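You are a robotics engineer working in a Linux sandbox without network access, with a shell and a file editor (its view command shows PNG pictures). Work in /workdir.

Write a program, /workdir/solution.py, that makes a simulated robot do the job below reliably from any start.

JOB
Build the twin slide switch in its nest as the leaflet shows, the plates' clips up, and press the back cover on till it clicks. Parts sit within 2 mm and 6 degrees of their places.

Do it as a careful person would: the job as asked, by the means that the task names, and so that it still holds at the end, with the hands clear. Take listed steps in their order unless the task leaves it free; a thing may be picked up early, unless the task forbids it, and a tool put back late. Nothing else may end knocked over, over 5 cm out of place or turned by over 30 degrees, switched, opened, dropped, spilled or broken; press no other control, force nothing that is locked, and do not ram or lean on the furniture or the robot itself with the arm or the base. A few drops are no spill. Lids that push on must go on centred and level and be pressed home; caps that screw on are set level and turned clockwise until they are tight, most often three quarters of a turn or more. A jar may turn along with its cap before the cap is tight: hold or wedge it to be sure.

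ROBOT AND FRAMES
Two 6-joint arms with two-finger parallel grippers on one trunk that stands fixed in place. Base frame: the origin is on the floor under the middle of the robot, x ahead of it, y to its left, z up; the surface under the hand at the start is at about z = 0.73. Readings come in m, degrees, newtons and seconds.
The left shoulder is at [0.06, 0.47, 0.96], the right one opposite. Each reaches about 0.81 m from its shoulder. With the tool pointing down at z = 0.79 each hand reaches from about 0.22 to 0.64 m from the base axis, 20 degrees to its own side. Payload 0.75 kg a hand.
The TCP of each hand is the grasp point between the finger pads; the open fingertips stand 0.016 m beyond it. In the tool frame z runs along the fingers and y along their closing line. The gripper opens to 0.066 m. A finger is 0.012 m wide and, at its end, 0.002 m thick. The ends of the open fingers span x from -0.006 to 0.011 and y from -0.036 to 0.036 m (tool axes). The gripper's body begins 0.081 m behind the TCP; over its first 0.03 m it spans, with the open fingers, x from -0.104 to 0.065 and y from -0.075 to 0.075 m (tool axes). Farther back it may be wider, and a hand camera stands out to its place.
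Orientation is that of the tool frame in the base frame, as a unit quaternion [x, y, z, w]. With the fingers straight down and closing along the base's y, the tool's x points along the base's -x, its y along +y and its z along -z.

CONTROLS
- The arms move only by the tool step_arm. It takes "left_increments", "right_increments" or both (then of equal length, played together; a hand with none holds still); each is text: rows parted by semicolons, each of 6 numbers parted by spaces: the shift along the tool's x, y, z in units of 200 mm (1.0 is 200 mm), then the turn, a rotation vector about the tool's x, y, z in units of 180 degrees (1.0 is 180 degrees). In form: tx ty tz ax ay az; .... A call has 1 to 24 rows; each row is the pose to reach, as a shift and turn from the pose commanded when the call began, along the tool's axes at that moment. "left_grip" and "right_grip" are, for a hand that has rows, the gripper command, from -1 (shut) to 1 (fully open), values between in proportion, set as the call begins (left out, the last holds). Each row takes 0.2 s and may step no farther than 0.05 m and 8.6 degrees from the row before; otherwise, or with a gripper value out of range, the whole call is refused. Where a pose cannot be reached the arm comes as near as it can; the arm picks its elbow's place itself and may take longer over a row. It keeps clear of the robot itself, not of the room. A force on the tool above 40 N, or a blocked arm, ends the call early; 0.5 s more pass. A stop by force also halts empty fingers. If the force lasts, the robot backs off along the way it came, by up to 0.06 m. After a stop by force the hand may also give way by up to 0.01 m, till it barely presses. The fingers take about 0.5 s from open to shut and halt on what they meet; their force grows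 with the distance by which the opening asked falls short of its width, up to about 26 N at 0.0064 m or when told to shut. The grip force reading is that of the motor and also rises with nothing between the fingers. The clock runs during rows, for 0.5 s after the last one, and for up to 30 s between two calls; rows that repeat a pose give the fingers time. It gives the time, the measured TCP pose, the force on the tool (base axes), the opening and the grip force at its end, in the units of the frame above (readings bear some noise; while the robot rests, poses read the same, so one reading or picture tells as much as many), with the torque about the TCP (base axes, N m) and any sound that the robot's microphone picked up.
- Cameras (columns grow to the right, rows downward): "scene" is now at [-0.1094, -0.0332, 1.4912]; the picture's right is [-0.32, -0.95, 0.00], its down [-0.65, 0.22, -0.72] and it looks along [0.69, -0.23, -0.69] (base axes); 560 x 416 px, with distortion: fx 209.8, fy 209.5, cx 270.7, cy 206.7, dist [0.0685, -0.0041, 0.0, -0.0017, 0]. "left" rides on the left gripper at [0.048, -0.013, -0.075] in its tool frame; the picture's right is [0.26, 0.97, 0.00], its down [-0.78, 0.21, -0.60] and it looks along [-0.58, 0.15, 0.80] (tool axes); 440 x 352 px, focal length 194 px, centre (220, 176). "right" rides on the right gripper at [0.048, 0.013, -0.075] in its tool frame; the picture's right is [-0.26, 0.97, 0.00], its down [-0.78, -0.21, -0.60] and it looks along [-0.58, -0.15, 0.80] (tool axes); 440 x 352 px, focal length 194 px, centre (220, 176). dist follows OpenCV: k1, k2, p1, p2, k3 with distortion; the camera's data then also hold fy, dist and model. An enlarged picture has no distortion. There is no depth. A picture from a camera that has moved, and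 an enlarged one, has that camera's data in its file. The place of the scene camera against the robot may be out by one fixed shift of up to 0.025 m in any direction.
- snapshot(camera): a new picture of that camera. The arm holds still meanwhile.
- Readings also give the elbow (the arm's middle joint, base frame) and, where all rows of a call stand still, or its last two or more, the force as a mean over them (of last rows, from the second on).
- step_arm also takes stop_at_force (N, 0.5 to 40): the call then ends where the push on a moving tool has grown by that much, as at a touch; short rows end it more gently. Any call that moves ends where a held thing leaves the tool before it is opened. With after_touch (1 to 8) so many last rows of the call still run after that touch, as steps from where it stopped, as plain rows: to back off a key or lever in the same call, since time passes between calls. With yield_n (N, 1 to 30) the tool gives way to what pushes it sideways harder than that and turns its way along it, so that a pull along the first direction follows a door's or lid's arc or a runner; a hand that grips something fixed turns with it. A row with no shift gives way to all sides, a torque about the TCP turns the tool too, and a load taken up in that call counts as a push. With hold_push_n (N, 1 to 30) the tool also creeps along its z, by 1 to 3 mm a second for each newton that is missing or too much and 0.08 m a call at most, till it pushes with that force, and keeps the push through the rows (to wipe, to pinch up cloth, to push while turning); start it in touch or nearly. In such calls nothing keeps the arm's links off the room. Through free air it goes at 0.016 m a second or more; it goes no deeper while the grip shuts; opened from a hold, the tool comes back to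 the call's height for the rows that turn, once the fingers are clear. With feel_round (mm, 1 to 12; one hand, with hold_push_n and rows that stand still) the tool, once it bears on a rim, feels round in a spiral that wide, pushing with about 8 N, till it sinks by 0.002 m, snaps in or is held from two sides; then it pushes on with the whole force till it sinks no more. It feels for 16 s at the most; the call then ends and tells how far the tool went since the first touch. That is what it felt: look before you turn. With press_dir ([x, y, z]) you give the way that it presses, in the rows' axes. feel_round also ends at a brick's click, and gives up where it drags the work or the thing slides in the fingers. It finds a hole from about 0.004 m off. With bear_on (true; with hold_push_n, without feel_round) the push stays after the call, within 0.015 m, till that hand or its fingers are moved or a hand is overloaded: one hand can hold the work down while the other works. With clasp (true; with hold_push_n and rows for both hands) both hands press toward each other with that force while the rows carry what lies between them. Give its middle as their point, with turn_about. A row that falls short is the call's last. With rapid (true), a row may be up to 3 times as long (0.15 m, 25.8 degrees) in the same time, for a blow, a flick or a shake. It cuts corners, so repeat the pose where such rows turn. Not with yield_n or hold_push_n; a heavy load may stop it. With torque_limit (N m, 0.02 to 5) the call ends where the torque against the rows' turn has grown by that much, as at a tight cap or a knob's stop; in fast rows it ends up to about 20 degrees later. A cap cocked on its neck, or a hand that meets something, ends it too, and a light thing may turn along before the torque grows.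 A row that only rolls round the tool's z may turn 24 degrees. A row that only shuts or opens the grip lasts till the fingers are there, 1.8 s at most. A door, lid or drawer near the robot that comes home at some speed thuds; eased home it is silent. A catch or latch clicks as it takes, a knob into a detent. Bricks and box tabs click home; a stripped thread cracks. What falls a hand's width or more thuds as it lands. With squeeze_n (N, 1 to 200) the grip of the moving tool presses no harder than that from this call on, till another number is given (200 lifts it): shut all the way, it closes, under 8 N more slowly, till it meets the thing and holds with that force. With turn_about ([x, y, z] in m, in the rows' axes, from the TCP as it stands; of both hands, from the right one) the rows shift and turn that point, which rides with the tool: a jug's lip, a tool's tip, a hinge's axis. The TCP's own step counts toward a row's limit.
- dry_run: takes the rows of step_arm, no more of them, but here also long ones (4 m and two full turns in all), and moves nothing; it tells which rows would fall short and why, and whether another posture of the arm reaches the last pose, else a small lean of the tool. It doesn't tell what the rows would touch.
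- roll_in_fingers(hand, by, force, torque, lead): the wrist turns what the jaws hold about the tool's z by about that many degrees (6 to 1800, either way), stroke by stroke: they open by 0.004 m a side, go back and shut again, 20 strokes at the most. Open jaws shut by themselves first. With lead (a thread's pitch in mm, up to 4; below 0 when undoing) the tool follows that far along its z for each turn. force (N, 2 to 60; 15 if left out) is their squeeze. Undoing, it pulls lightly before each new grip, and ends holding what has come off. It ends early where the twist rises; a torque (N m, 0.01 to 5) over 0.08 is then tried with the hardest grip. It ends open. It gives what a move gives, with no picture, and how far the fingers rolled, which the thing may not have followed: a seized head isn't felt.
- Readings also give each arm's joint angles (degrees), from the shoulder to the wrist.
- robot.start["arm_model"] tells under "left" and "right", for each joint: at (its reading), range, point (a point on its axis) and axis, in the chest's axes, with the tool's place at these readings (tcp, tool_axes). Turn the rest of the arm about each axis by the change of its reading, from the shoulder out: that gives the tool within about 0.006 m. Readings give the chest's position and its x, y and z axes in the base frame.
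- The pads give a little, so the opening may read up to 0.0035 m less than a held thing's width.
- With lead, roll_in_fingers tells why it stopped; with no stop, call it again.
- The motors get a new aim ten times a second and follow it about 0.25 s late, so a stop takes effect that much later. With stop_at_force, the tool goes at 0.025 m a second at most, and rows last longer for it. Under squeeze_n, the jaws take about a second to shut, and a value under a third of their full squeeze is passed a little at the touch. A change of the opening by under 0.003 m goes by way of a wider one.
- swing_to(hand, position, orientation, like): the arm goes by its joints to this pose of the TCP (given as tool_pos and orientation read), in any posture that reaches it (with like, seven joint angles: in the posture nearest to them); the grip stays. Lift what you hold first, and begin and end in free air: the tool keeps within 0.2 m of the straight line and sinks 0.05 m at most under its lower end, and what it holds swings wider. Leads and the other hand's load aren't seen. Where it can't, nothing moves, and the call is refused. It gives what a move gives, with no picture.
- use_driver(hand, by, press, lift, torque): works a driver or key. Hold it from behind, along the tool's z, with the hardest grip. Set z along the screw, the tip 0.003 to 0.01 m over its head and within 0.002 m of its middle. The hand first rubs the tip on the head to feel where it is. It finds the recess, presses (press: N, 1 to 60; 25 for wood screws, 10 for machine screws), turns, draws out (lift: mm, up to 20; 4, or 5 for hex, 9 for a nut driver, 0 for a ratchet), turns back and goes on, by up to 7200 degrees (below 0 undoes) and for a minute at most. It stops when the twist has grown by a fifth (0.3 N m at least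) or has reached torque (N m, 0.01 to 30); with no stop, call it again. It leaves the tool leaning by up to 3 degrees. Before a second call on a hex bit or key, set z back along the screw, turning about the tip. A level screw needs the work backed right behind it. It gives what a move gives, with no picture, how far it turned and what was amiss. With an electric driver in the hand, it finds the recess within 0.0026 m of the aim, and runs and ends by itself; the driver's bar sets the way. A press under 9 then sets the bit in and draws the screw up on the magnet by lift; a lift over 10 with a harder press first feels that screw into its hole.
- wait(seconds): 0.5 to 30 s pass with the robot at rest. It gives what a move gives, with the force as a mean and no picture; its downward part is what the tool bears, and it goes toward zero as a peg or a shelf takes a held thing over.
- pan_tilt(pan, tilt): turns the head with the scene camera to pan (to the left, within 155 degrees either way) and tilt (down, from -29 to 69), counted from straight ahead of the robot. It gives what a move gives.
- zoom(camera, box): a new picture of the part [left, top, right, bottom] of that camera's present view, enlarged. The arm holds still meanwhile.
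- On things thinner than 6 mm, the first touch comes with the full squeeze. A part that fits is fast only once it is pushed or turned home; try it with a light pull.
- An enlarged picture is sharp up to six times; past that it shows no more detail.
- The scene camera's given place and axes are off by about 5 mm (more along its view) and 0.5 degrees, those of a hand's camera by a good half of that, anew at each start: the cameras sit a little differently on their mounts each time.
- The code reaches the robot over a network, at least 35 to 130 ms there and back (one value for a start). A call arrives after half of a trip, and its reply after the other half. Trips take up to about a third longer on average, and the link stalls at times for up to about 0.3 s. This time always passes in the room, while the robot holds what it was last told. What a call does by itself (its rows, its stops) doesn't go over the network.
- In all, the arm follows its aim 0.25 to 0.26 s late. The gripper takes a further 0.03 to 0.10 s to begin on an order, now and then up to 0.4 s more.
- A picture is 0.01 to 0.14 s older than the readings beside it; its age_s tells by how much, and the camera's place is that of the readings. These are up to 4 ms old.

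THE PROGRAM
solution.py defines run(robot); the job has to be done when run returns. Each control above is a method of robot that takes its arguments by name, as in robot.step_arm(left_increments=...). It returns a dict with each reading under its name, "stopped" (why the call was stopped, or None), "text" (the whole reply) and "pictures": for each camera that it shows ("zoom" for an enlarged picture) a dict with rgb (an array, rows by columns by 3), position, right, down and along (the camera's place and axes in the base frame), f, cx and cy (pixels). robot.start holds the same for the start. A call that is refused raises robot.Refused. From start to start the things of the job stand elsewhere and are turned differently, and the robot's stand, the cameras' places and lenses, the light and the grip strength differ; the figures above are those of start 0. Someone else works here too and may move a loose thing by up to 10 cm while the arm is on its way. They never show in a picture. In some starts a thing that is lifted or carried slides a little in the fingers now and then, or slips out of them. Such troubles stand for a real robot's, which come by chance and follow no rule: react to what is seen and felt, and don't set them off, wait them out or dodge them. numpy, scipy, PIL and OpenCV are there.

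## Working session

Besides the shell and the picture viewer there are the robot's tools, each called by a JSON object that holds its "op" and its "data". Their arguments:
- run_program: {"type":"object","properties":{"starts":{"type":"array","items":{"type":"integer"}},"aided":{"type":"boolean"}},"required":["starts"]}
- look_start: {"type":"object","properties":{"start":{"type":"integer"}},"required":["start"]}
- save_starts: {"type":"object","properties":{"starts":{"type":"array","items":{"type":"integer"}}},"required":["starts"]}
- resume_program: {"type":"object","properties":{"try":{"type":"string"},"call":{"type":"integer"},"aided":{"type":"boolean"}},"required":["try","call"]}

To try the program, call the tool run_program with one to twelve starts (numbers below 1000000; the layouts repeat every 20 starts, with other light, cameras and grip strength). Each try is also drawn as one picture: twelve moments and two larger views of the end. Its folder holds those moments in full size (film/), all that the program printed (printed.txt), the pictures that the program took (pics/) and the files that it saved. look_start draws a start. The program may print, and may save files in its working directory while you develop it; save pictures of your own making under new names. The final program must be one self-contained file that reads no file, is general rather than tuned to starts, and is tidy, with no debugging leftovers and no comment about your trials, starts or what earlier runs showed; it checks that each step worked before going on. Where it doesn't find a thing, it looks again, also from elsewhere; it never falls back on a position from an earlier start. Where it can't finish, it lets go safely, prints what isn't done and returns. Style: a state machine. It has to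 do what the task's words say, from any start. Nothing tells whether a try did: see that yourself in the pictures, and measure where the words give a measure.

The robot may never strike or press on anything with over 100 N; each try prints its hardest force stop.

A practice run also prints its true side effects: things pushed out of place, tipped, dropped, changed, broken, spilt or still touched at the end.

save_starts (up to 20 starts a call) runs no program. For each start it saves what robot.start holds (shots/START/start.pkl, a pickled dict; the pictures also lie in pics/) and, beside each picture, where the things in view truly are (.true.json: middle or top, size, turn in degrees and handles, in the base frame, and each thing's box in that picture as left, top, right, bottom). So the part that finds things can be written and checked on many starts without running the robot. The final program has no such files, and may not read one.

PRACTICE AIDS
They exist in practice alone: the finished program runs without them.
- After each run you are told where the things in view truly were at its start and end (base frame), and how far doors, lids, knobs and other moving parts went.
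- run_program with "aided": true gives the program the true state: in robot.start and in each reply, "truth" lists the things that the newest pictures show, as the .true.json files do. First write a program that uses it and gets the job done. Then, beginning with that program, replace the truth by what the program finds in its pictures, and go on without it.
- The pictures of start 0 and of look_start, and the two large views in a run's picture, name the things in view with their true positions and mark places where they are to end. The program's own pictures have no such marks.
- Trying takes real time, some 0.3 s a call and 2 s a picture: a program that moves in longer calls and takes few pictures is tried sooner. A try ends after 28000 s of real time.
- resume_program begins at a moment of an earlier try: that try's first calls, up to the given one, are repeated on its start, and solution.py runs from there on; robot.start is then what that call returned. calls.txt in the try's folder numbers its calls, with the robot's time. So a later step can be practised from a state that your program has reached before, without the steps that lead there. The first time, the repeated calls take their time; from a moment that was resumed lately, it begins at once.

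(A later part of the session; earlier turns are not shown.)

```bash
cd /workdir && ls && cat build.sh && wc -l src/* && cat src/p1*.py src/p2*.py
```

```text
__pycache__
an1.py
an10.py
an11.py
an12.py
an13.py
an14.py
an15.py
an16.py
an17.py
an18.py
an19.py
an2.py
an20.py
an21.py
an22.py
an23.py
an24.py
an3.py
an4.py
an5.py
an6.py
an7.py
an8.py
an9.py
big.py
body.py
brief.py
build.sh
cmp.py
d2.py
dev.py
dims.py
ev.py
fake.py
fit1.py
fit2.py
k2.py
kin.py
lib0.py
mont.py
notes.py
pics
runs
shots
show.py
solution.py
src
src_v1
start0
t1.py
t_nudge.py
t_route.py
t_survey.py
t_sv.py
tr.py
tt.py
vis.py
#!/bin/bash
# ./build.sh final | dev [EXTRA] | test FILE | resume RUN CALL [EXTRA [STATE]]
cd /workdir
case $1 in
 final) cat src/p[1-9]*.py | grep -v '#DBG$' > solution.py;;
 dev) cat src/p[1-9]*.py $2 src/devhook.py src/devjob.py > solution.py;;
 test) cat src/p[1-9]*.py $2 src/devhook.py src/devjob.py > solution.py;;
 resume) python3 - $2 $3 $5 > /tmp/resume.py <<'P'
import pickle,sys,base64,json
from PIL import Image
L=pickle.load(open(f'runs/{sys.argv[1]}/log.pkl','rb'))
n,name,blob=[s for s in L['states'] if s[0]==int(sys.argv[2])][0]
V=L.get('views')
print('\nRESUME =',repr((sys.argv[3] if len(sys.argv)>3 else name,base64.b64encode(blob).decode(),V)))
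print('resuming',name,file=sys.stderr)
P
  cat src/p[1-9]*.py $4 /tmp/resume.py src/devhook.py src/devjob.py > solution.py;;
esac
python3 -m py_compile solution.py && wc solution.py
   57 src/devhook.py
   33 src/devjob.py
   80 src/p1_base.py
  122 src/p2_shapes.py
  259 src/p3_vision.py
  244 src/p4_arm.py
  332 src/p5_plan.py
  384 src/p6_job.py
 1511 total
"""Builds the twin slide switch in its nest: frame, sliders, plates, terminal blocks, cover.

The scene camera maps the bench. The hand cameras measure every part, its place in the fingers
and its seat by fitting edge models. A state machine (class Job) picks, seats and checks the parts.
"""
from collections import namedtuple
from itertools import product
from operator import attrgetter

import cv2
import numpy as np
from scipy.spatial.transform import Rotation

MM = 1e-3
DEG = np.pi / 180
BENCH = 0.73
X, Y, Z = np.eye(3)
UNITS = np.repeat([MM, DEG], 3)


# ---------------------------------------------------------------- poses (4 x 4 matrices)

def shift(x, y=None, z=None):
    T = np.eye(4)
    T[:3, 3] = x if y is None else (x, y, z)
    return T


def above(pose, height):
    return shift(height * Z) @ pose


def turn(vector, about=(0, 0, 0)):
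    """The rotation by a rotation vector about a point."""
    T = np.eye(4)
    T[:3, :3] = cv2.Rodrigues(np.asarray(vector, float))[0]
    T[:3, 3] = about - T[:3, :3] @ about
    return T


def inverse(T):
    U = np.eye(4)
    U[:3, :3] = T[:3, :3].T
    U[:3, 3] = -T[:3, 3] @ T[:3, :3]
    return U


def apply(T, points):
    return np.asarray(points, float) @ T[:3, :3].T + T[:3, 3]


def rotvec(T):
    return Rotation.from_matrix(T[:3, :3]).as_rotvec()


def norm(v):
    return np.linalg.norm(v, axis=-1)


def angle(A, B):
    return np.arccos(np.clip((np.sum(A[:3, :3] * B[:3, :3]) - 1) / 2, -1, 1))


def difference(A, B):
    """The shift and the rotation vector that lead from B to A."""
    return np.r_[A[:3, 3] - B[:3, 3], rotvec(A @ inverse(B))]


def blend(A, B, share):
    """The pose that lies the given share of the way from A to B."""
    T = A @ turn(share * rotvec(inverse(A) @ B))
    T[:3, 3] += share * (B[:3, 3] - A[:3, 3])
    return T


def ramp(value, middle, width):
    return np.clip((value - middle) / width + 0.5, 0, 1)


HALF_TURN = turn(np.pi * Z)


# ---------------------------------------------------------------- shapes of the things

class Shape:
    """A union of boxes (x0, x1, y0, y1, z0, z1, edge radius; mm) with points along its edges."""

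    def __init__(self, boxes, spacing=1.5):
        boxes = np.array(boxes, float) * MM
        self.low, self.high = boxes[:, 0:6:2], boxes[:, 1:6:2]
        self.centre = (self.low.min(0) + self.high.max(0)) / 2
        self.radius = norm(self.high.max(0) - self.centre)
        self.corners = np.array([list(product(*zip(a, b))) for a, b in zip(self.low, self.high)])
        rows = []
        for low, high, radius in zip(self.low, self.high, boxes[:, 6]):
            for k, i, j in product(range(3), (-1, 1), (-1, 1)):
                along, u, v = np.roll(np.eye(3), -k, 0) * [[1], [i], [j]]
                count = int((high - low)[k] / (spacing * MM))
                for t in (np.arange(count) + 0.5) / max(count, 1) if count > 1 else ():
                    point = (low + high) / 2 + (high - low) / 2 * (u + v + along * (2 * t - 1))
                    rows.append(np.r_[point, along, u, v, radius])
        rows = np.array(rows)
        point, u, v = rows[:, 0:3], rows[:, 6:9], rows[:, 9:12]
        across, beside_u, beside_v = (self.distance(point + 0.06 * MM * d) < 0 for d in (u + v, u - v, v - u))
        convex = ~(across | beside_u | beside_v)
        keep = convex | (across.astype(int) + beside_u + beside_v == 2)
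        outward = np.where((across & beside_u)[:, None], -u, u) + np.where((across & beside_v)[:, None], -v, v)
        self.point, self.along, self.u, self.v = point[keep], rows[keep, 3:6], u[keep], v[keep]
        self.outward, self.convex, self.rounding = outward[keep], convex[keep], (rows[:, 12] * convex)[keep]

    def distance(self, points):
        """How far points lie outside the shape; negative inside."""
        gap = np.maximum(self.low - points[:, None], points[:, None] - self.high)
        return (norm(np.maximum(gap, 0)) + np.minimum(gap.max(2), 0)).min(1)

    def hides(self, points, eye, grow=0.0):
        """Which of the points the shape hides from an eye."""
        ray = (eye - points + 1e-12)[:, None]
        a, b = (self.low - grow - points[:, None]) / ray, (self.high + grow - points[:, None]) / ray
        enter, leave = np.minimum(a, b).max(2), np.maximum(a, b).min(2)
        return ((leave > np.maximum(enter, 0)) & (enter < 1)).any(1)

    def edges(self, eye, every=1):
        """Points of the edges that an eye sees, their directions (the outside lies to the same hand of all)
        and how well they tend to show."""
        k = np.arange(0, len(self.point), every)
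        k = k[~self.hides(self.point[k] + 0.05 * MM * self.outward[k], eye)]
        u, v, rounding = self.u[k], self.v[k], self.rounding[k]
        a, b = (np.sum((eye - self.point[k]) * side, 1) for side in (u, v))
        outline = (a * b < 0) & self.convex[k]
        normal = np.where(outline[:, None], u * np.abs(b)[:, None] + v * np.abs(a)[:, None], u + v)
        points = self.point[k] + rounding[:, None] * (normal / norm(normal)[:, None] - u - v)
        along = self.along[k] * np.sign(np.sum(np.cross(self.along[k], eye - points) * self.outward[k], 1) + 1e-12)[:, None]
        return points, along, np.where(outline, 1.0, np.where(rounding > 0, 0.15, 0.5))


class Fingers(Shape):
    """The two wedge fingers in the tool frame, at a given opening."""
    TIP = np.array([3.1, 0, 16]) * MM
    HALF_WIDTH = 4.9 * MM

    def __init__(self, gap, length=40 * MM):
        def section(side, back):
            x0, x1 = -1.8 * MM - 0.367 * back, 8 * MM + 0.198 * back
            y0, y1 = side * (gap / 2 + 0.10 * back), side * (gap / 2 + 1.5 * MM + 0.45 * back)
            return np.array([(x, y, self.TIP[2] - back) for x, y in ((x0, y0), (x1, y0), (x1, y1), (x0, y1))])

        self.centre, self.faces, rows = self.TIP, [], []
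        self.corners = np.array([np.r_[section(side, 0), section(side, 70 * MM)] for side in (-1, 1)])
        for side in (-1, 1):
            tip, root = section(side, 0), section(side, length)
            normals = side * np.cross(root - tip, np.roll(tip, -1, 0) - tip)
            normals = np.r_[normals / norm(normals)[:, None], [Z]]
            self.faces.append((normals, np.sum(normals * tip[[0, 1, 2, 3, 0]], 1)))
            for k in range(4):
                for end, other, count in ((root[k], normals[k - 1], 24), (tip[(k + 1) % 4], Z, 2 if k % 2 else 8)):
                    way = end - tip[k]
                    rows += [np.r_[tip[k] + way * (n + 0.5) / count, way / norm(way), normals[k], other]
                             for n in range(count)]
        self.point, self.along, self.u, self.v = np.split(np.array(rows), 4, axis=1)
        self.outward, self.rounding = self.u + self.v, np.full(len(rows), 1e-6)
        self.convex = self.rounding > 0

    def hides(self, points, eye, grow=0.0):
        hidden = np.zeros(len(points), bool)
        for normals, offsets in self.faces:
            slope = (eye - points) @ normals.T + 1e-12
            t = (offsets + grow - points @ normals.T) / slope
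            hidden |= np.where(slope > 0, t, 1).min(1) > np.where(slope < 0, t, 0).max(1)
        return hidden


def slab(x, y, z0, z1, radius=0.0, at=(0, 0)):
    return [(at[0] - x, at[0] + x, at[1] - y, at[1] + y, z0, z1, radius)]


def holed(x, y, z0, z1, hole_x, hole_y, hole_at):
    """A slab with rectangular holes in a row along y."""
    limits = [-y] + [c + side * hole_y for c in hole_at for side in (-1, 1)] + [y]
    return ([(-x, -hole_x, -y, y, z0, z1, 0), (hole_x, x, -y, y, z0, z1, 0)]
            + [(-hole_x, hole_x, a, b, z0, z1, 0) for a, b in zip(limits[::2], limits[1::2])])


def frame_boxes():
    boxes = holed(29.3, 31.7, 0, 3.65, 9, 5.35, (-18.05, 18.05))
    for side in (-1, 1):
        boxes += slab(1.4, 29.3, 3.65, 20.6, 0.8, (25.6 * side, 0))
        for y in (-28.1, -7.95, 7.95, 28.1):
            boxes += slab(5.95, 1.2, 3.65, 20.6, 0.8, (18.25 * side, y))
    return boxes


NEST = Shape(slab(50.05, 42.2, 0, 3.3) + holed(50.05, 42.2, 3.3, 15.8, 15.3, 26.15, (0,))
             + holed(50.05, 42.2, 15.8, 18.8, 30.3, 32.45, (0,)), 2.0)
RACK = Shape(slab(32, 54.3, 0, 6) + slab(16.9, 4.3, 6, 14, 0, (0, -24)) + slab(16.9, 4.3, 6, 14, 0, (0, 24)), 2.0)
HOLDER = Shape(holed(32.4, 55.8, 0, 16.85, 6, 6, (-24, 24)), 2.0)
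FRAME = Shape(frame_boxes(), 2.0)
SLIDER = Shape(slab(4.9, 4.7, 0, 14, 0.6) + slab(21, 8.4, 14, 21.3, 0.5)
               + slab(1, 8.4, 21.3, 24.3, 0.8, (-20, 0)) + slab(1, 8.4, 21.3, 24.3, 0.8, (20, 0)))
PLATE = Shape(slab(18.6, 8.45, 0, 4.8, 0.8), 1.0)
TERMINAL = Shape(slab(23.4, 8.4, 0, 8.4, 0.2) + sum((slab(2.35, 0.65, 8.4, 18, 0.2, (x, 0)) for x in (-12, 0, 12)), []))
COVER = Shape(holed(29.3, 31.7, 22.5, 25, 16.6, 2.8, (-18.1, 18.1)) + holed(29.3, 31.7, 0, 22.5, 27.3, 29.6, (0,)), 2.0)
```

```bash
cd /workdir && cat src/p3*.py
```

```text
# ---------------------------------------------------------------- seeing

# A pose, how well the picture bears it out, the share of its edges in view, and the pose's covariance.
Sighting = namedtuple('Sighting', 'pose quality seen doubt', defaults=(0.0, 0.0, np.eye(6)))
QUALITY = attrgetter('quality')


class Picture:
    """An undistorted picture and the pose of its camera."""

    def __init__(self, data):
        self.rgb = np.asarray(data['rgb'])[..., :3].astype(np.float32)
        self.size = np.array(self.rgb.shape[1::-1])
        self.focal, self.middle = data['f'], np.array([data['cx'], data['cy']]) - 0.5
        self.pose = shift(data['position'])
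        axes = np.array([data['right'], data['down'], data['along']]).T
        self.pose[:3, :3] = Rotation.from_matrix(axes).as_matrix()
        self.smooth = cv2.GaussianBlur(self.rgb, (0, 0), 0.8)
        self.maps = None

    @property
    def eye(self):
        return self.pose[:3, 3]

    def pixels(self, points):
        local = apply(inverse(self.pose), points)
        return self.middle + self.focal * local[..., :2] / np.maximum(local[..., 2:], 0.005)

    def scale(self, point):
        """The size of a pixel at a point."""
        return (point - self.eye) @ self.pose[:3, 2] / self.focal

    def rays(self, pixels):
        flat = (pixels - self.middle) / self.focal
        return np.concatenate([flat, np.ones_like(flat[..., :1])], -1) @ self.pose[:3, :3].T

    def ground(self, pixels, height):
        rays = self.rays(pixels)
        return self.eye + rays * (height - self.eye[2]) / rays[..., 2:]

    def shows(self, pixels, border=3):
        return np.all((pixels > border) & (pixels < self.size - 1 - border), -1)

    def silhouette(self, things, grow=0):
        """A mask of the (shape, pose) pairs, grown by some pixels."""
        mask = np.zeros(self.rgb.shape[:2], np.uint8)
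        for shape, pose in things:
            for corners in self.pixels(apply(pose, shape.corners)):
                hull = cv2.convexHull(np.round(corners * 8).astype(np.int32))
                cv2.fillConvexPoly(mask, hull, 1, shift=3)
        return cv2.dilate(mask, np.ones((2 * int(grow) + 1,) * 2, np.uint8)) > 0

    def colour(self, name):
        """How much each pixel has the named colour, judged against the green mat around it."""
        if self.maps is None:
            logs = np.log(self.smooth + 8)
            tone = np.dstack([logs.mean(2), logs[..., 0] - logs[..., 1], logs[..., 2] - logs[..., 1]])
            greenish = (tone[..., 1] < -0.07) & (tone[..., 1] > -0.36) & (tone[..., 2] < -0.03)
            usual = np.median(tone[greenish], 0) if greenish.mean() > 0.02 else np.array([4.8, -0.17, -0.16])
            weight = (norm((tone - usual) * [0.12, 1, 1]) < 0.08).astype(np.float32)[..., None]
            sums = cv2.resize(np.dstack([tone * weight, weight]), None, fx=1 / 8, fy=1 / 8, interpolation=cv2.INTER_AREA)
            sums = cv2.resize(cv2.GaussianBlur(sums, (0, 0), 5), tuple(self.size))
            light, a, b = np.moveaxis(tone - (sums[..., :3] + 0.02 * usual) / (sums[..., 3:] + 0.02), 2, 0)
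            strength, hue = np.hypot(a - 0.16, b - 0.14), np.arctan2(b - 0.14, a - 0.16) / DEG
            greyness = 0.78 * a + 0.62 * b
            grey = ramp(greyness, 0.09, 0.08) * ramp(-strength, -0.22, 0.1)
            warm = ramp(strength, 0.2, 0.12) * ramp(hue, -85, 20) * ramp(-hue, -30, 20)
            maps = {'green': ramp(-greyness, 0.13, 0.1),
                    'red': warm * ramp(hue, -19, 10),
                    'brown': warm * ramp(-hue, 17, 10),
                    'dark': np.maximum(grey * ramp(-light, 0, 0.4), ramp(-light, 1.1, 0.4)),
                    'pale': grey * ramp(light, -0.6, 0.4),
                    'mat': ramp(-np.hypot(a, b), -0.11, 0.08) * ramp(light, -1.1, 0.3)}
            self.maps = {key: value.astype(np.float32) for key, value in maps.items()}
        return self.maps[name]


def zoom(robot, camera, pose, points):
    """An enlarged picture of the points, by a camera that has about this pose."""
    view = robot.start['pictures'][camera]
    size = np.array(np.shape(view['rgb'])[1::-1])
    local = apply(inverse(pose), np.reshape(points, (-1, 3)))
    flat = local[:, :2] / np.maximum(local[:, 2:], 0.02)
    pixels = np.clip(view['f'] * flat + (view['cx'], view['cy']), 0, size)
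    half = np.clip(np.max(np.ptp(pixels, axis=0) / size), 1 / 6, 1) * size / 2
    middle = np.clip((pixels.min(0) + pixels.max(0)) / 2, half, size - half)
    box = np.round(np.r_[middle - half, middle + half]).astype(int).tolist()
    return Picture(robot.zoom(camera=camera, box=box)['pictures']['zoom'])


def cube(centre, half):
    return centre + half * np.array(list(product((-1, 1), repeat=3)))


def sample(image, pixels):
    pixels = pixels.astype(np.float32)
    return cv2.remap(image, pixels[..., 0], pixels[..., 1], cv2.INTER_LINEAR, borderMode=cv2.BORDER_REPLICATE)


def edges_in_view(picture, shape, pose, others, every=1):
    """The shape's edge points that the picture shows, and their share of those that it could show."""
    points, along, weight = shape.edges(apply(inverse(pose), picture.eye), every)
    world = apply(pose, points)
    keep = picture.shows(picture.pixels(world))
    for other, other_pose in others:
        back = inverse(other_pose)
        grow = 0.6 * MM if isinstance(other, Fingers) else 0.3 * MM
        keep &= ~other.hides(apply(back, world), apply(back, picture.eye), grow)
    return points[keep], along[keep], weight[keep], weight[keep].sum() / max(weight.sum(), 1e-9)


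def edge_normals(picture, pose, points, along):
    pixels = picture.pixels(apply(pose, points))
    tangent = picture.pixels(apply(pose, points + 0.1 * MM * along)) - pixels
    return pixels, tangent[:, ::-1] * [-1, 1] / (norm(tangent)[:, None] + 1e-12)


def nearest_edges(picture, pixels, normals, reach, colour, outline):
    """For each pixel, the distance along its normal to a picture edge and that edge's contrast.
    The normals point outward, and on the outline an edge where the thing's colour ends is preferred."""
    steps = np.arange(-np.ceil(reach) - 1, np.ceil(reach) + 1.5, 0.5)
    lines = pixels[:, None] + normals[:, None] * steps[:, None]
    tangent = (normals[:, ::-1] * [1, -1])[:, None]
    profile = sum(sample(picture.smooth, lines + side * tangent) for side in (-2, 0, 2)) / 3
    slope = norm(profile[:, 2:] - profile[:, :-2]) / np.sqrt(profile[:, 1:-1].mean(2) / 100 + 0.1)
    peaks = (slope[:, 1:-1] >= slope[:, 2:]) & (slope[:, 1:-1] > slope[:, :-2])
    inner, outer = (sample(picture.colour(colour), lines[:, 2:-2] + side * normals[:, None]) for side in (-2, 2))
    liking = np.exp(1.5 * outline[:, None] * (inner - outer) - (steps[2:-2] / reach) ** 2)
    best = np.argmax(np.sqrt(slope[:, 1:-1]) * peaks * liking, 1)
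    row = np.arange(len(pixels))
    a, b, c = (slope[row, best + k] for k in range(3))
    return steps[best + 2] + np.clip(0.25 * (a - c) / np.minimum(a - 2 * b + c, -1e-6), -1, 1), b * peaks[row, best]


def fit(picture, shape, colour, pose, spread, others=(), reach=2.5, prior=None, axes=np.eye(3)):
    """Draws a pose onto the picture's edges within reach (mm). The spread says how far the pose
    may lie from the prior: along the axes in mm, then about them in degrees."""
    prior = pose if prior is None else prior
    stiffness = 1 / (np.array(spread) * UNITS) ** 2
    scale = picture.scale(apply(pose, shape.centre))
    wide, tight = max(reach * MM / scale, 2.5), max(0.5 * MM / scale, 1.5)
    for span in np.maximum(np.geomspace(wide, 0.7 * tight, 8), tight):
        points, along, weight, seen = edges_in_view(picture, shape, pose, others)
        if len(points) < 12:
            return Sighting(pose)
        pixels, normals = edge_normals(picture, pose, points, along)
        miss, contrast = nearest_edges(picture, pixels, normals, span, colour, weight == 1)
        centre, world = apply(pose, shape.centre), apply(pose, points)
        push = np.c_[normals * picture.focal, -np.sum(normals * (pixels - picture.middle), 1)]
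        push = push @ picture.pose[:3, :3].T / (picture.scale(world) * picture.focal)[:, None]
        rates = np.c_[push @ axes, np.cross(world - centre, push) @ axes]
        astray = np.r_[(centre - apply(prior, shape.centre)) @ axes, rotvec(pose @ inverse(prior)) @ axes]
        trust = 0.25 * weight * np.minimum(contrast / 12, 1) / (1 + (0.35 * MM / scale) ** 2)
        step = np.zeros(6)
        for width in (0.7, 0.4, 0.3):
            w = trust / (1 + ((miss - rates @ step) / (width * span)) ** 2) ** 2
            evidence = rates.T @ (rates * w[:, None])
            step = np.linalg.solve(evidence + np.diag(stiffness), rates.T @ (w * miss) - stiffness * astray)
        pose = shift(axes @ step[:3]) @ turn(axes @ step[3:], centre) @ pose
    found = ramp(contrast, 4, 4) * np.exp(-((miss - rates @ step) / (0.7 * tight)) ** 2)
    return Sighting(pose, np.sum(weight * found) / weight.sum(), seen, np.linalg.inv(evidence + np.eye(6)))


def measure(picture, shape, colour, pose, spread, others, axes=np.eye(3)):
    """Fits a thing close to the pose that it should have, or farther off if that matches clearly better."""
    centre = apply(pose, shape.centre)
    near = fit(picture, shape, colour, pose, spread, others, 2.0, axes=axes)
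    starts = [near.pose] + [turn(12 * DEG * axis, centre) @ pose for axis in np.r_[axes.T[:2], -axes.T[:2]]]
    far = max((fit(picture, shape, colour, start, (4, 4, 4, 10, 10, 10), others, 3.5, pose) for start in starts), key=QUALITY)
    points, along, weight, _ = edges_in_view(picture, shape, near.pose, others)
    pixels, normals = edge_normals(picture, near.pose, points, along)
    apart = np.sum((picture.pixels(apply(far.pose, points)) - pixels) * normals, 1) * picture.scale(centre)
    apart = np.sqrt(np.sum(weight * apart ** 2) / max(weight.sum(), 1))
    dbg('    near %.2f far %.2f apart %.2f' % (near.quality, far.quality, apart / MM), np.r_[(apply(far.pose, shape.centre) - apply(near.pose, shape.centre)) @ axes, rotvec(far.pose @ inverse(near.pose)) @ axes] / UNITS)  #DBG
    return far if far.quality > near.quality + 0.12 and apart > 0.65 * MM else near


def colour_match(picture, shape, pose, colour, others):
    """How much more of the colour lies inside the shape's outline than just outside it, on its worst sides."""
    centre = apply(pose, shape.centre)
    band = max(2.5 * MM / picture.scale(centre), 2)
    inside = picture.silhouette([(shape, pose)])
    depth, distance = (cv2.distanceTransform(mask.astype(np.uint8), cv2.DIST_L2, 3) for mask in (inside, ~inside))
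    v, u = np.nonzero((depth + distance > 1) & (depth + distance <= 1 + band))
    keep = np.ones(len(u), bool)
    for other, other_pose in others if len(u) else ():
        if norm(apply(other_pose, other.centre) - centre) < 0.15:
            back = inverse(other_pose)
            near = picture.eye + picture.rays(np.c_[u, v]) * picture.scale(centre) * picture.focal
            keep &= ~other.hides(apply(back, near), apply(back, picture.eye), 0.6 * MM)
    u, v = u[keep], v[keep]
    column, row = picture.pixels(centre)
    sector = (np.arctan2(v - row, u - column) // (np.pi / 4)) % 8
    amount, within = picture.colour(colour)[v, u], inside[v, u]
    contrasts = np.sort([amount[(sector == k) & within].mean() - amount[(sector == k) & ~within].mean()
                         for k in range(8) if min(np.sum((sector == k) & within), np.sum((sector == k) & ~within)) > 5])
    return (contrasts.mean() + contrasts[:2].mean()) / 2 if len(contrasts) > 2 else 0.0


def match_templates(picture, shape, colour, poses, radius, others):
    """Slides each pose across the picture by up to the radius; gives (score, pose) for its best place."""
    centre = apply(poses[0], shape.centre)
    cell = max(0.9 * MM, picture.scale(centre))
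    shrink, span = picture.scale(centre) / cell, int(radius / cell) + 1
    half = span + int(1.6 * shape.radius / cell) + 12
    origin = picture.pixels(centre) * shrink - half
    grid = (np.dstack(np.mgrid[:2 * half + 1, :2 * half + 1][::-1]) + origin) / shrink
    blocked = picture.silhouette([(other, pose) for other, pose in others
                                  if isinstance(other, Fingers) or apply(pose, other.centre)[2] > centre[2] + 25 * MM], 2 / shrink)
    free = picture.shows(grid, 1) & (sample(blocked.astype(np.float32), grid) < 0.5)
    patch = sample(cv2.GaussianBlur(picture.rgb, (0, 0), 0.7 / shrink), grid)
    dx, dy = (cv2.Sobel(np.sqrt(patch + 10), cv2.CV_32F, *order) / 8 for order in ((1, 0), (0, 1)))
    size = np.sqrt(np.sum(dx * dx + dy * dy, 2)) + 1e-6
    maps = []
    for heading in np.arange(12) * np.pi / 12:
        agree = (norm(dx * np.cos(heading) + dy * np.sin(heading)) / size) ** 8 * np.minimum(size / 0.4, 1)
        agree = cv2.dilate(np.where(free, agree, 0.3).astype(np.float32), np.ones((3, 3), np.uint8))
        maps.append(cv2.GaussianBlur(agree, (0, 0), 0.9))
    maps.append(np.where(free, sample(picture.colour(colour), grid), 0.35).astype(np.float32))
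    windows = np.lib.stride_tricks.sliding_window_view(np.array(maps), (2 * span + 1,) * 2, (1, 2))
    probes = np.mgrid[-1:1:19j, -1:1:19j].reshape(2, -1).T * (shape.radius + 3 * MM) / picture.scale(centre)
    results = []
    for pose in poses:
        middle, back = apply(pose, shape.centre), inverse(pose)
        eye = apply(back, picture.eye)
        points, along, weight = shape.edges(eye, 1 + len(shape.point) // 170)
        pixels, normals = edge_normals(picture, pose, points, along)
        layer = np.round(np.arctan2(normals[:, 1], normals[:, 0]) / np.pi * 12).astype(int) % 12
        spots = picture.pixels(middle) + probes
        far = apply(back, picture.eye + 3 * picture.rays(spots))
        inside = shape.hides(far, eye)
        ring = shape.hides(far, eye, 3.5 * MM) & ~inside
        pixels = np.r_[pixels, spots[inside], spots[ring]]
        layer = np.r_[layer, np.full(inside.sum() + ring.sum(), 12)]
        weight = np.r_[weight / weight.sum(), inside[inside] * 0.6 / inside.sum(), ring[ring] * -0.6 / ring.sum()]
        u, v = np.clip(np.round(pixels * shrink - origin).astype(int) - span, 0, 2 * (half - span)).T
        score = np.tensordot(weight.astype(np.float32), windows[layer, v, u], 1)
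        best = np.array(np.unravel_index(score.argmax(), score.shape))[::-1] - span
        moved = picture.ground(picture.pixels(middle) + best / shrink, middle[2])
        results.append((score.max(), shift(moved - middle) @ pose))
    return results


def search(picture, shape, colour, poses, radius, spread, others=(), tries=5):
    """The best sighting of a shape that lies within the radius of one of the poses."""
    results = sorted(match_templates(picture, shape, colour, poses, radius, others), key=lambda r: -r[0])
    best, tried = Sighting(poses[0]), []
    for score, pose in results:
        if len(tried) == tries or score < 0.7 * results[0][0]:
            break
        if any(angle(pose, old) < 12 * DEG and norm(pose[:3, 3] - old[:3, 3]) < 5 * MM for old in tried):
            continue
        tried.append(pose)
        found = fit(picture, shape, colour, pose, spread, others, 3.5)
        quality = 0.6 * found.quality + 0.4 * colour_match(picture, shape, found.pose, colour, others)
        best = max(best, found._replace(quality=quality * min(1, 0.3 + found.seen)), key=QUALITY)
    return best
```

```bash
cd /workdir && cat src/p4*.py
```

```text
# ---------------------------------------------------------------- the arms

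class Trouble(Exception):
    """A step didn't work."""


class Arm:
    """One arm with its soft joints and its hand camera.

    The true joint angles differ from their readings, and the arm's base from its place on the map.
    A Kalman filter learns these biases from every sight of a known thing. Public poses are true poses.
    """
    LIMITS = np.array([[-168, -98, 2, -168, 15, -168], [168, 68.5, 170, 168, 120, 168]]) * DEG
    STIFFNESS = np.array([170, 170, 250, 60, 60, 30])
    REACH = 0.597
    OPEN = 66 * MM
    RUN_UP = 21 * MM

    def __init__(self, robot, side):
        self.robot, self.side = robot, side
        model = robot.start['arm_model'][side]
        shoulder, elbow, wrist = np.array(model['point'])[[1, 3, 5]]
        self.shoulder = shoulder + robot.start['chest position']
        self.upper, self.lower, self.hand = norm(np.array([elbow - shoulder, wrist - elbow, model['tcp'] - wrist]))
        ahead = (wrist - shoulder) * [1, 1, 0]
        self.bend = np.arctan2((elbow - shoulder) @ ahead / norm(ahead), (elbow - shoulder)[2]) - model['at'][1] * DEG
        self.signs = np.array([-1, 1, 1, -1, 1, -1]) if side == 'left' else np.ones(6)
        self.bias = np.zeros(9)
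        self.doubt = np.diag(np.r_[np.array([0.7, 0.6, 0.8, 2, 1.2, 2]) * DEG, np.array([15, 15, 1]) * MM] ** 2)
        self.extra_lag = np.zeros((2, 6))
        self.command = self.aim = self.travel = None
        self.note(robot.start)
        self.mount = inverse(self.read) @ Picture(robot.start['pictures'][side]).pose
        self.camera = self.mount

    # kinematics

    def forward(self, q):
        """The read pose of the tool at these joint angles, and its Jacobian."""
        links = (shift(self.shoulder), np.eye(4), shift(self.upper * turn(self.bend * Y)[:3, 2]),
                 shift(self.lower * Z), np.eye(4), np.eye(4))
        pose, axes, pivots = np.eye(4), [], []
        for link, axis, value in zip(links, (Z, Y, Y, Z, Y, Z), q):
            pose = pose @ link @ turn(value * axis)
            axes.append(pose[:3, :3] @ axis)
            pivots.append(pose[:3, 3])
        pose = pose @ shift(self.hand * Z)
        return pose, np.c_[np.cross(axes, pose[:3, 3] - pivots), axes].T

    def joints(self, poses):
        """The joint angles for any number of true poses, and the wrist's distance from the shoulder."""
        axes = poses[..., :3, :3]
        wrist = poses[..., :3, 3] - self.bias[6:] - self.hand * axes[..., 2] - self.shoulder
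        reach = norm(wrist)
        cosine = (np.minimum(reach, self.REACH + 5 * MM) ** 2 - self.upper ** 2 - self.lower ** 2)
        elbow = np.arccos(np.clip(cosine / (2 * self.upper * self.lower), -1, 1))
        yaw = np.arctan2(wrist[..., 1], wrist[..., 0])
        raised = np.arccos(wrist[..., 2] / reach) - np.arctan2(self.lower * np.sin(elbow),
                                                               self.upper + self.lower * np.cos(elbow))
        ahead = np.stack([np.cos(yaw), np.sin(yaw), 0 * yaw], -1)
        sin, cos = np.sin(raised + elbow)[..., None], np.cos(raised + elbow)[..., None]
        M = np.stack([ahead * cos - Z * sin, np.cross(Z, ahead), ahead * sin + Z * cos], -2) @ axes
        q = np.stack([yaw, raised - self.bend, elbow + self.bend, np.arctan2(M[..., 1, 2], M[..., 0, 2]),
                      np.arccos(np.clip(M[..., 2, 2], -1, 1)), np.arctan2(M[..., 2, 1], -M[..., 2, 0])], -1)
        return q - self.bias[:6], reach

    def strain(self, poses):
        """How awkward poses are for this arm; infinite where it can't take them."""
        q, reach = self.joints(poses)
        within = np.all((q > self.LIMITS[0]) & (q < self.LIMITS[1]), -1) & (reach < self.REACH) & (reach > 0.27)
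        eye = (poses @ self.mount[:, 3])[..., :3] - poses[..., :3, 3]
        awkward = np.stack([(reach - 0.56) / 0.03, (q[..., 1] / DEG - 62) / 6, (np.abs(q[..., 5]) / DEG - 150) / 20,
                            np.arccos(np.clip(-poses[..., 2, 2], -1, 1)) / (35 * DEG), (0.85 - eye[..., 2] / norm(eye)) / 0.3])
        return np.where(within, np.sum(np.maximum(awkward, 0) ** 2, 0), np.inf)

    def true(self, q):
        return shift(self.bias[6:]) @ self.forward(q + self.bias[:6])[0]

    @property
    def pose(self):
        return self.true(self.q)

    def sway(self, point):
        """How the biases move a point that is seen from the hand, and how they turn the view."""
        rates = self.forward(self.q + self.bias[:6])[1]
        rates[:3] += np.cross(rates[3:].T, point - self.pose[:3, 3]).T
        return np.c_[rates, np.eye(6, 3)]

    def spread(self, point):
        """How far a thing at that point may seem shifted (mm) and turned (degrees) to the hand's camera."""
        rates = self.sway(point)
        return np.sqrt(np.diag(rates @ self.doubt @ rates.T)) / UNITS

    def learn(self, seen, known, doubt):
        """Corrects the biases by a thing that was seen in one pose and is known to have another.
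        Tells whether the two agree well enough to be believed."""
        rates, miss = self.sway(seen[:3, 3]), difference(known, seen)
        weight = np.linalg.inv(rates @ self.doubt @ rates.T + doubt)
        dbg('  learn', self.side, miss / UNITS, 'chi %.0f' % (miss @ weight @ miss), 'sd', np.sqrt(np.diag(doubt)) / UNITS)  #DBG
        if miss @ weight @ miss > 40:
            self.doubt *= 2
            return False
        gain = self.doubt @ rates.T @ weight
        self.bias += gain @ miss
        self.doubt += np.diag(np.r_[[0.05 * DEG] * 6, [0.2 * MM] * 3] ** 2) - gain @ rates @ self.doubt
        dbg('    bias', self.bias[:6] / DEG, self.bias[6:] / MM)  #DBG
        return True

    # readings and pictures

    def note(self, reply):
        self.reply = reply
        self.gap = reply[f'{self.side}_finger_gap']
        self.read = shift(reply[f'{self.side}_tool_pos'])
        self.read[:3, :3] = Rotation.from_quat(reply[f'{self.side}_orientation']).as_matrix()
        q = np.delete(reply[f'{self.side}_joint angles'], 2) * DEG * self.signs
        pose, jacobian = self.forward(q)
        self.q = q + least_change(jacobian, difference(self.read, pose), 0.03 * MM, 0.04 * DEG, np.full(6, 0.04 * DEG))

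    def look(self, points):
        self.note(self.robot.wait(seconds=0.5))
        picture = zoom(self.robot, self.side, self.pose @ self.mount, points)
        picture.pose = self.pose @ self.camera
        return picture

    def fingers(self):
        return Fingers(self.gap), self.pose

    def calibrate(self):
        """Finds out where the camera sits on its mount, from a picture of the fingers."""
        fingers = Fingers(self.gap)
        picture = self.look(apply(self.pose, fingers.point[fingers.point[:, 2] > -12 * MM] * [1.3, 1.15, 1.5]))
        starts = [self.pose @ shift(3 * MM * step) for step in np.r_[[0 * X], np.eye(3), -np.eye(3)]]
        spread = (4, 4, 4, 0.25, 0.25, 0.25)
        found = max((fit(picture, fingers, 'dark', pose, spread, reach=4, prior=self.pose) for pose in starts), key=QUALITY)
        if found.quality > 0.4:
            self.camera = inverse(found.pose) @ picture.pose
        return found.quality > 0.4

    # moves

    def lag(self, q, way):
        """How far the command must lie beyond the joints to move them each way (-1, 1) or to hold them (0)."""
        lever = self.forward(q)[1][2]
        upper, lower = np.sin(q[1] + self.bend), np.sin(q[1] + q[2])
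        sag = np.array([0, -0.68 - 1.14 * upper, 0.31 - 0.76 * lower, 1.75 * lever[3], 1.55 * lever[4], 0])
        friction = np.array([0.15, 0.75 + 0.6 * upper, 0.35, 0.15, 0.25, 0.13])
        return (sag + way * friction) * DEG + ((1 - way) * self.extra_lag[0] + (1 + way) * self.extra_lag[1]) / 2

    def swing(self, q):
        pose = self.forward(q)[0]
        self.note(self.robot.swing_to(hand=self.side, position=pose[:3, 3].tolist(),
                                      orientation=Rotation.from_matrix(pose[:3, :3]).as_quat().tolist(),
                                      like=np.insert(q * self.signs / DEG, 2, 0).tolist()))
        self.command = pose

    def relax(self):
        """Commands the joints to stay where they are, so that they neither creep nor press."""
        self.swing(self.q + self.lag(self.q, 0))

    def play(self, commands, **options):
        """Sends commanded poses as rows of step_arm."""
        rows = []
        for before, after in zip([self.command] + commands, commands):
            count = 1 + int(max(norm(after[:3, 3] - before[:3, 3]) / 0.045, angle(after, before) / (8.3 * DEG)))
            rows += [blend(before, after, (k + 1) / count) for k in range(count)]
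        for first in range(0, len(rows), 24):
            steps = [inverse(self.command) @ row for row in rows[first:first + 24]]
            text = '; '.join(' '.join(f'{v:.7f}' for v in np.r_[T[:3, 3] / 0.2, rotvec(T) / np.pi]) for T in steps)
            self.note(self.robot.step_arm(**{f'{self.side}_increments': text}, **options))
            self.command = self.command @ steps[-1]
            if self.reply['stopped']:
                reason = self.reply['stopped']
                self.relax()
                raise Trouble(f'the {self.side} arm was stopped: {reason}')

    def glide(self, path, **options):
        """Follows true poses with the joints' friction taken up, and comes to rest at the last."""
        joints = self.joints(np.array(path))[0]
        ways = np.clip(np.diff(np.r_[[self.q], joints], axis=0) / (0.03 * DEG), -1, 1)
        stops = [(self.q, ways[0]), *zip(joints, ways), *[(joints[-1], ways[-1])] * 2, (joints[-1], 0)]
        self.play([self.forward(q + self.lag(q, way))[0] for q, way in stops], **options)

    def line(self, target, step=8 * MM, **options):
        start = self.pose
        count = 1 + int(max(norm(target[:3, 3] - start[:3, 3]) / step, angle(target, start) / (4 * DEG)))
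        self.glide([blend(start, target, (k + 1) / count) for k in range(count)], **options)

    def rise(self, height, **options):
        self.line(shift(height * Z) @ self.pose, **options)

    def lower_to(self, target, learn=0.0):
        """Comes straight down onto a nearby pose, as exactly as the arm can.

        A joint only keeps a steady lag behind its command while it turns, so all six are kept turning,
        the quick wrist joints as little as that allows. In free air, a share of the miss can be learnt.
        """
        self.aim = self.joints(target)[0]
        rates = self.forward(self.aim)[1]
        travels = np.array([(yaw, 0, elbow, 0, 0, 0) for yaw in (-0.4, -0.25, 0.25, 0.4) for elbow in np.arange(-4, -1.1, 0.2)]) * DEG
        travels[:, [1, 3, 4]] = np.linalg.solve(rates[:3, [1, 3, 4]], (-self.RUN_UP * Z - travels @ rates[:3].T).T).T
        wrist = np.abs(travels[:, 3:5]) / DEG
        travel = self.travel = travels[np.argmin(norm(wrist) + 4 * np.maximum(0.7 - wrist, 0).sum(1) - 0.1 * travels[:, 2] / DEG)]
        roll = rates[5] @ travel / -rates[5, 5]
        travel[5] = np.copysign(max(abs(roll), 0.6 * DEG), roll)
        way = np.sign(travel)
        self.swing(self.aim - travel + self.lag(self.aim, -way))
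        self.swing(self.aim + self.lag(self.aim, way))
        if learn:
            dbg('  swing end', difference(self.pose, target) / UNITS)  #DBG
            self.note(self.robot.wait(seconds=0.5))
            self.extra_lag += learn * np.array([way < 0, way > 0]) * np.clip(self.aim - self.q, -DEG, DEG)
        dbg('  lower_to miss', difference(self.pose, target) / UNITS, 'q', np.round(self.q / DEG), 'travel', travel / DEG)  #DBG

    def touch_down(self, depth):
        """Carries the last descent on in small steps, by that depth at most, till the tool is held up."""
        count = int(np.ceil(depth / (3.5 * MM)))
        for _ in range(count):
            before = self.read[2, 3]
            self.aim = self.aim + self.travel * depth / count / self.RUN_UP
            self.swing(self.aim + self.lag(self.aim, np.sign(self.travel)))
            dbg('  sink miss', difference(self.read, self.forward(self.aim)[0]) / UNITS)  #DBG
            if self.read[2, 3] > max(before - 0.4 * depth / count, self.forward(self.aim)[0][2, 3] + 3 * MM):
                break

    def press(self, q, force):
        """Commands the joints so far beyond q that the held-up tool pushes straight down with about that force."""
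        torques = self.forward(q)[1][2] * -force
        self.play([self.forward(q + self.lag(q, np.clip(torques, -1, 1)) + torques / self.STIFFNESS)[0]] * 3)

    def jaws(self, gap):
        """Opens or shuts the fingers where the tool stands."""
        self.play([self.command], **self.grip(gap))

    def grip(self, gap):
        return {f'{self.side}_grip': float(np.clip(2 * gap / self.OPEN - 1, -1, 1))}


def least_change(jacobian, miss, shift_slack, turn_slack, freedom):
    """The joint change that makes up a miss of the tool, by weighted least squares."""
    rates = jacobian * freedom
    return freedom * (rates.T @ np.linalg.solve(rates @ rates.T + np.diag(np.repeat([shift_slack, turn_slack], 3) ** 2), miss))
```

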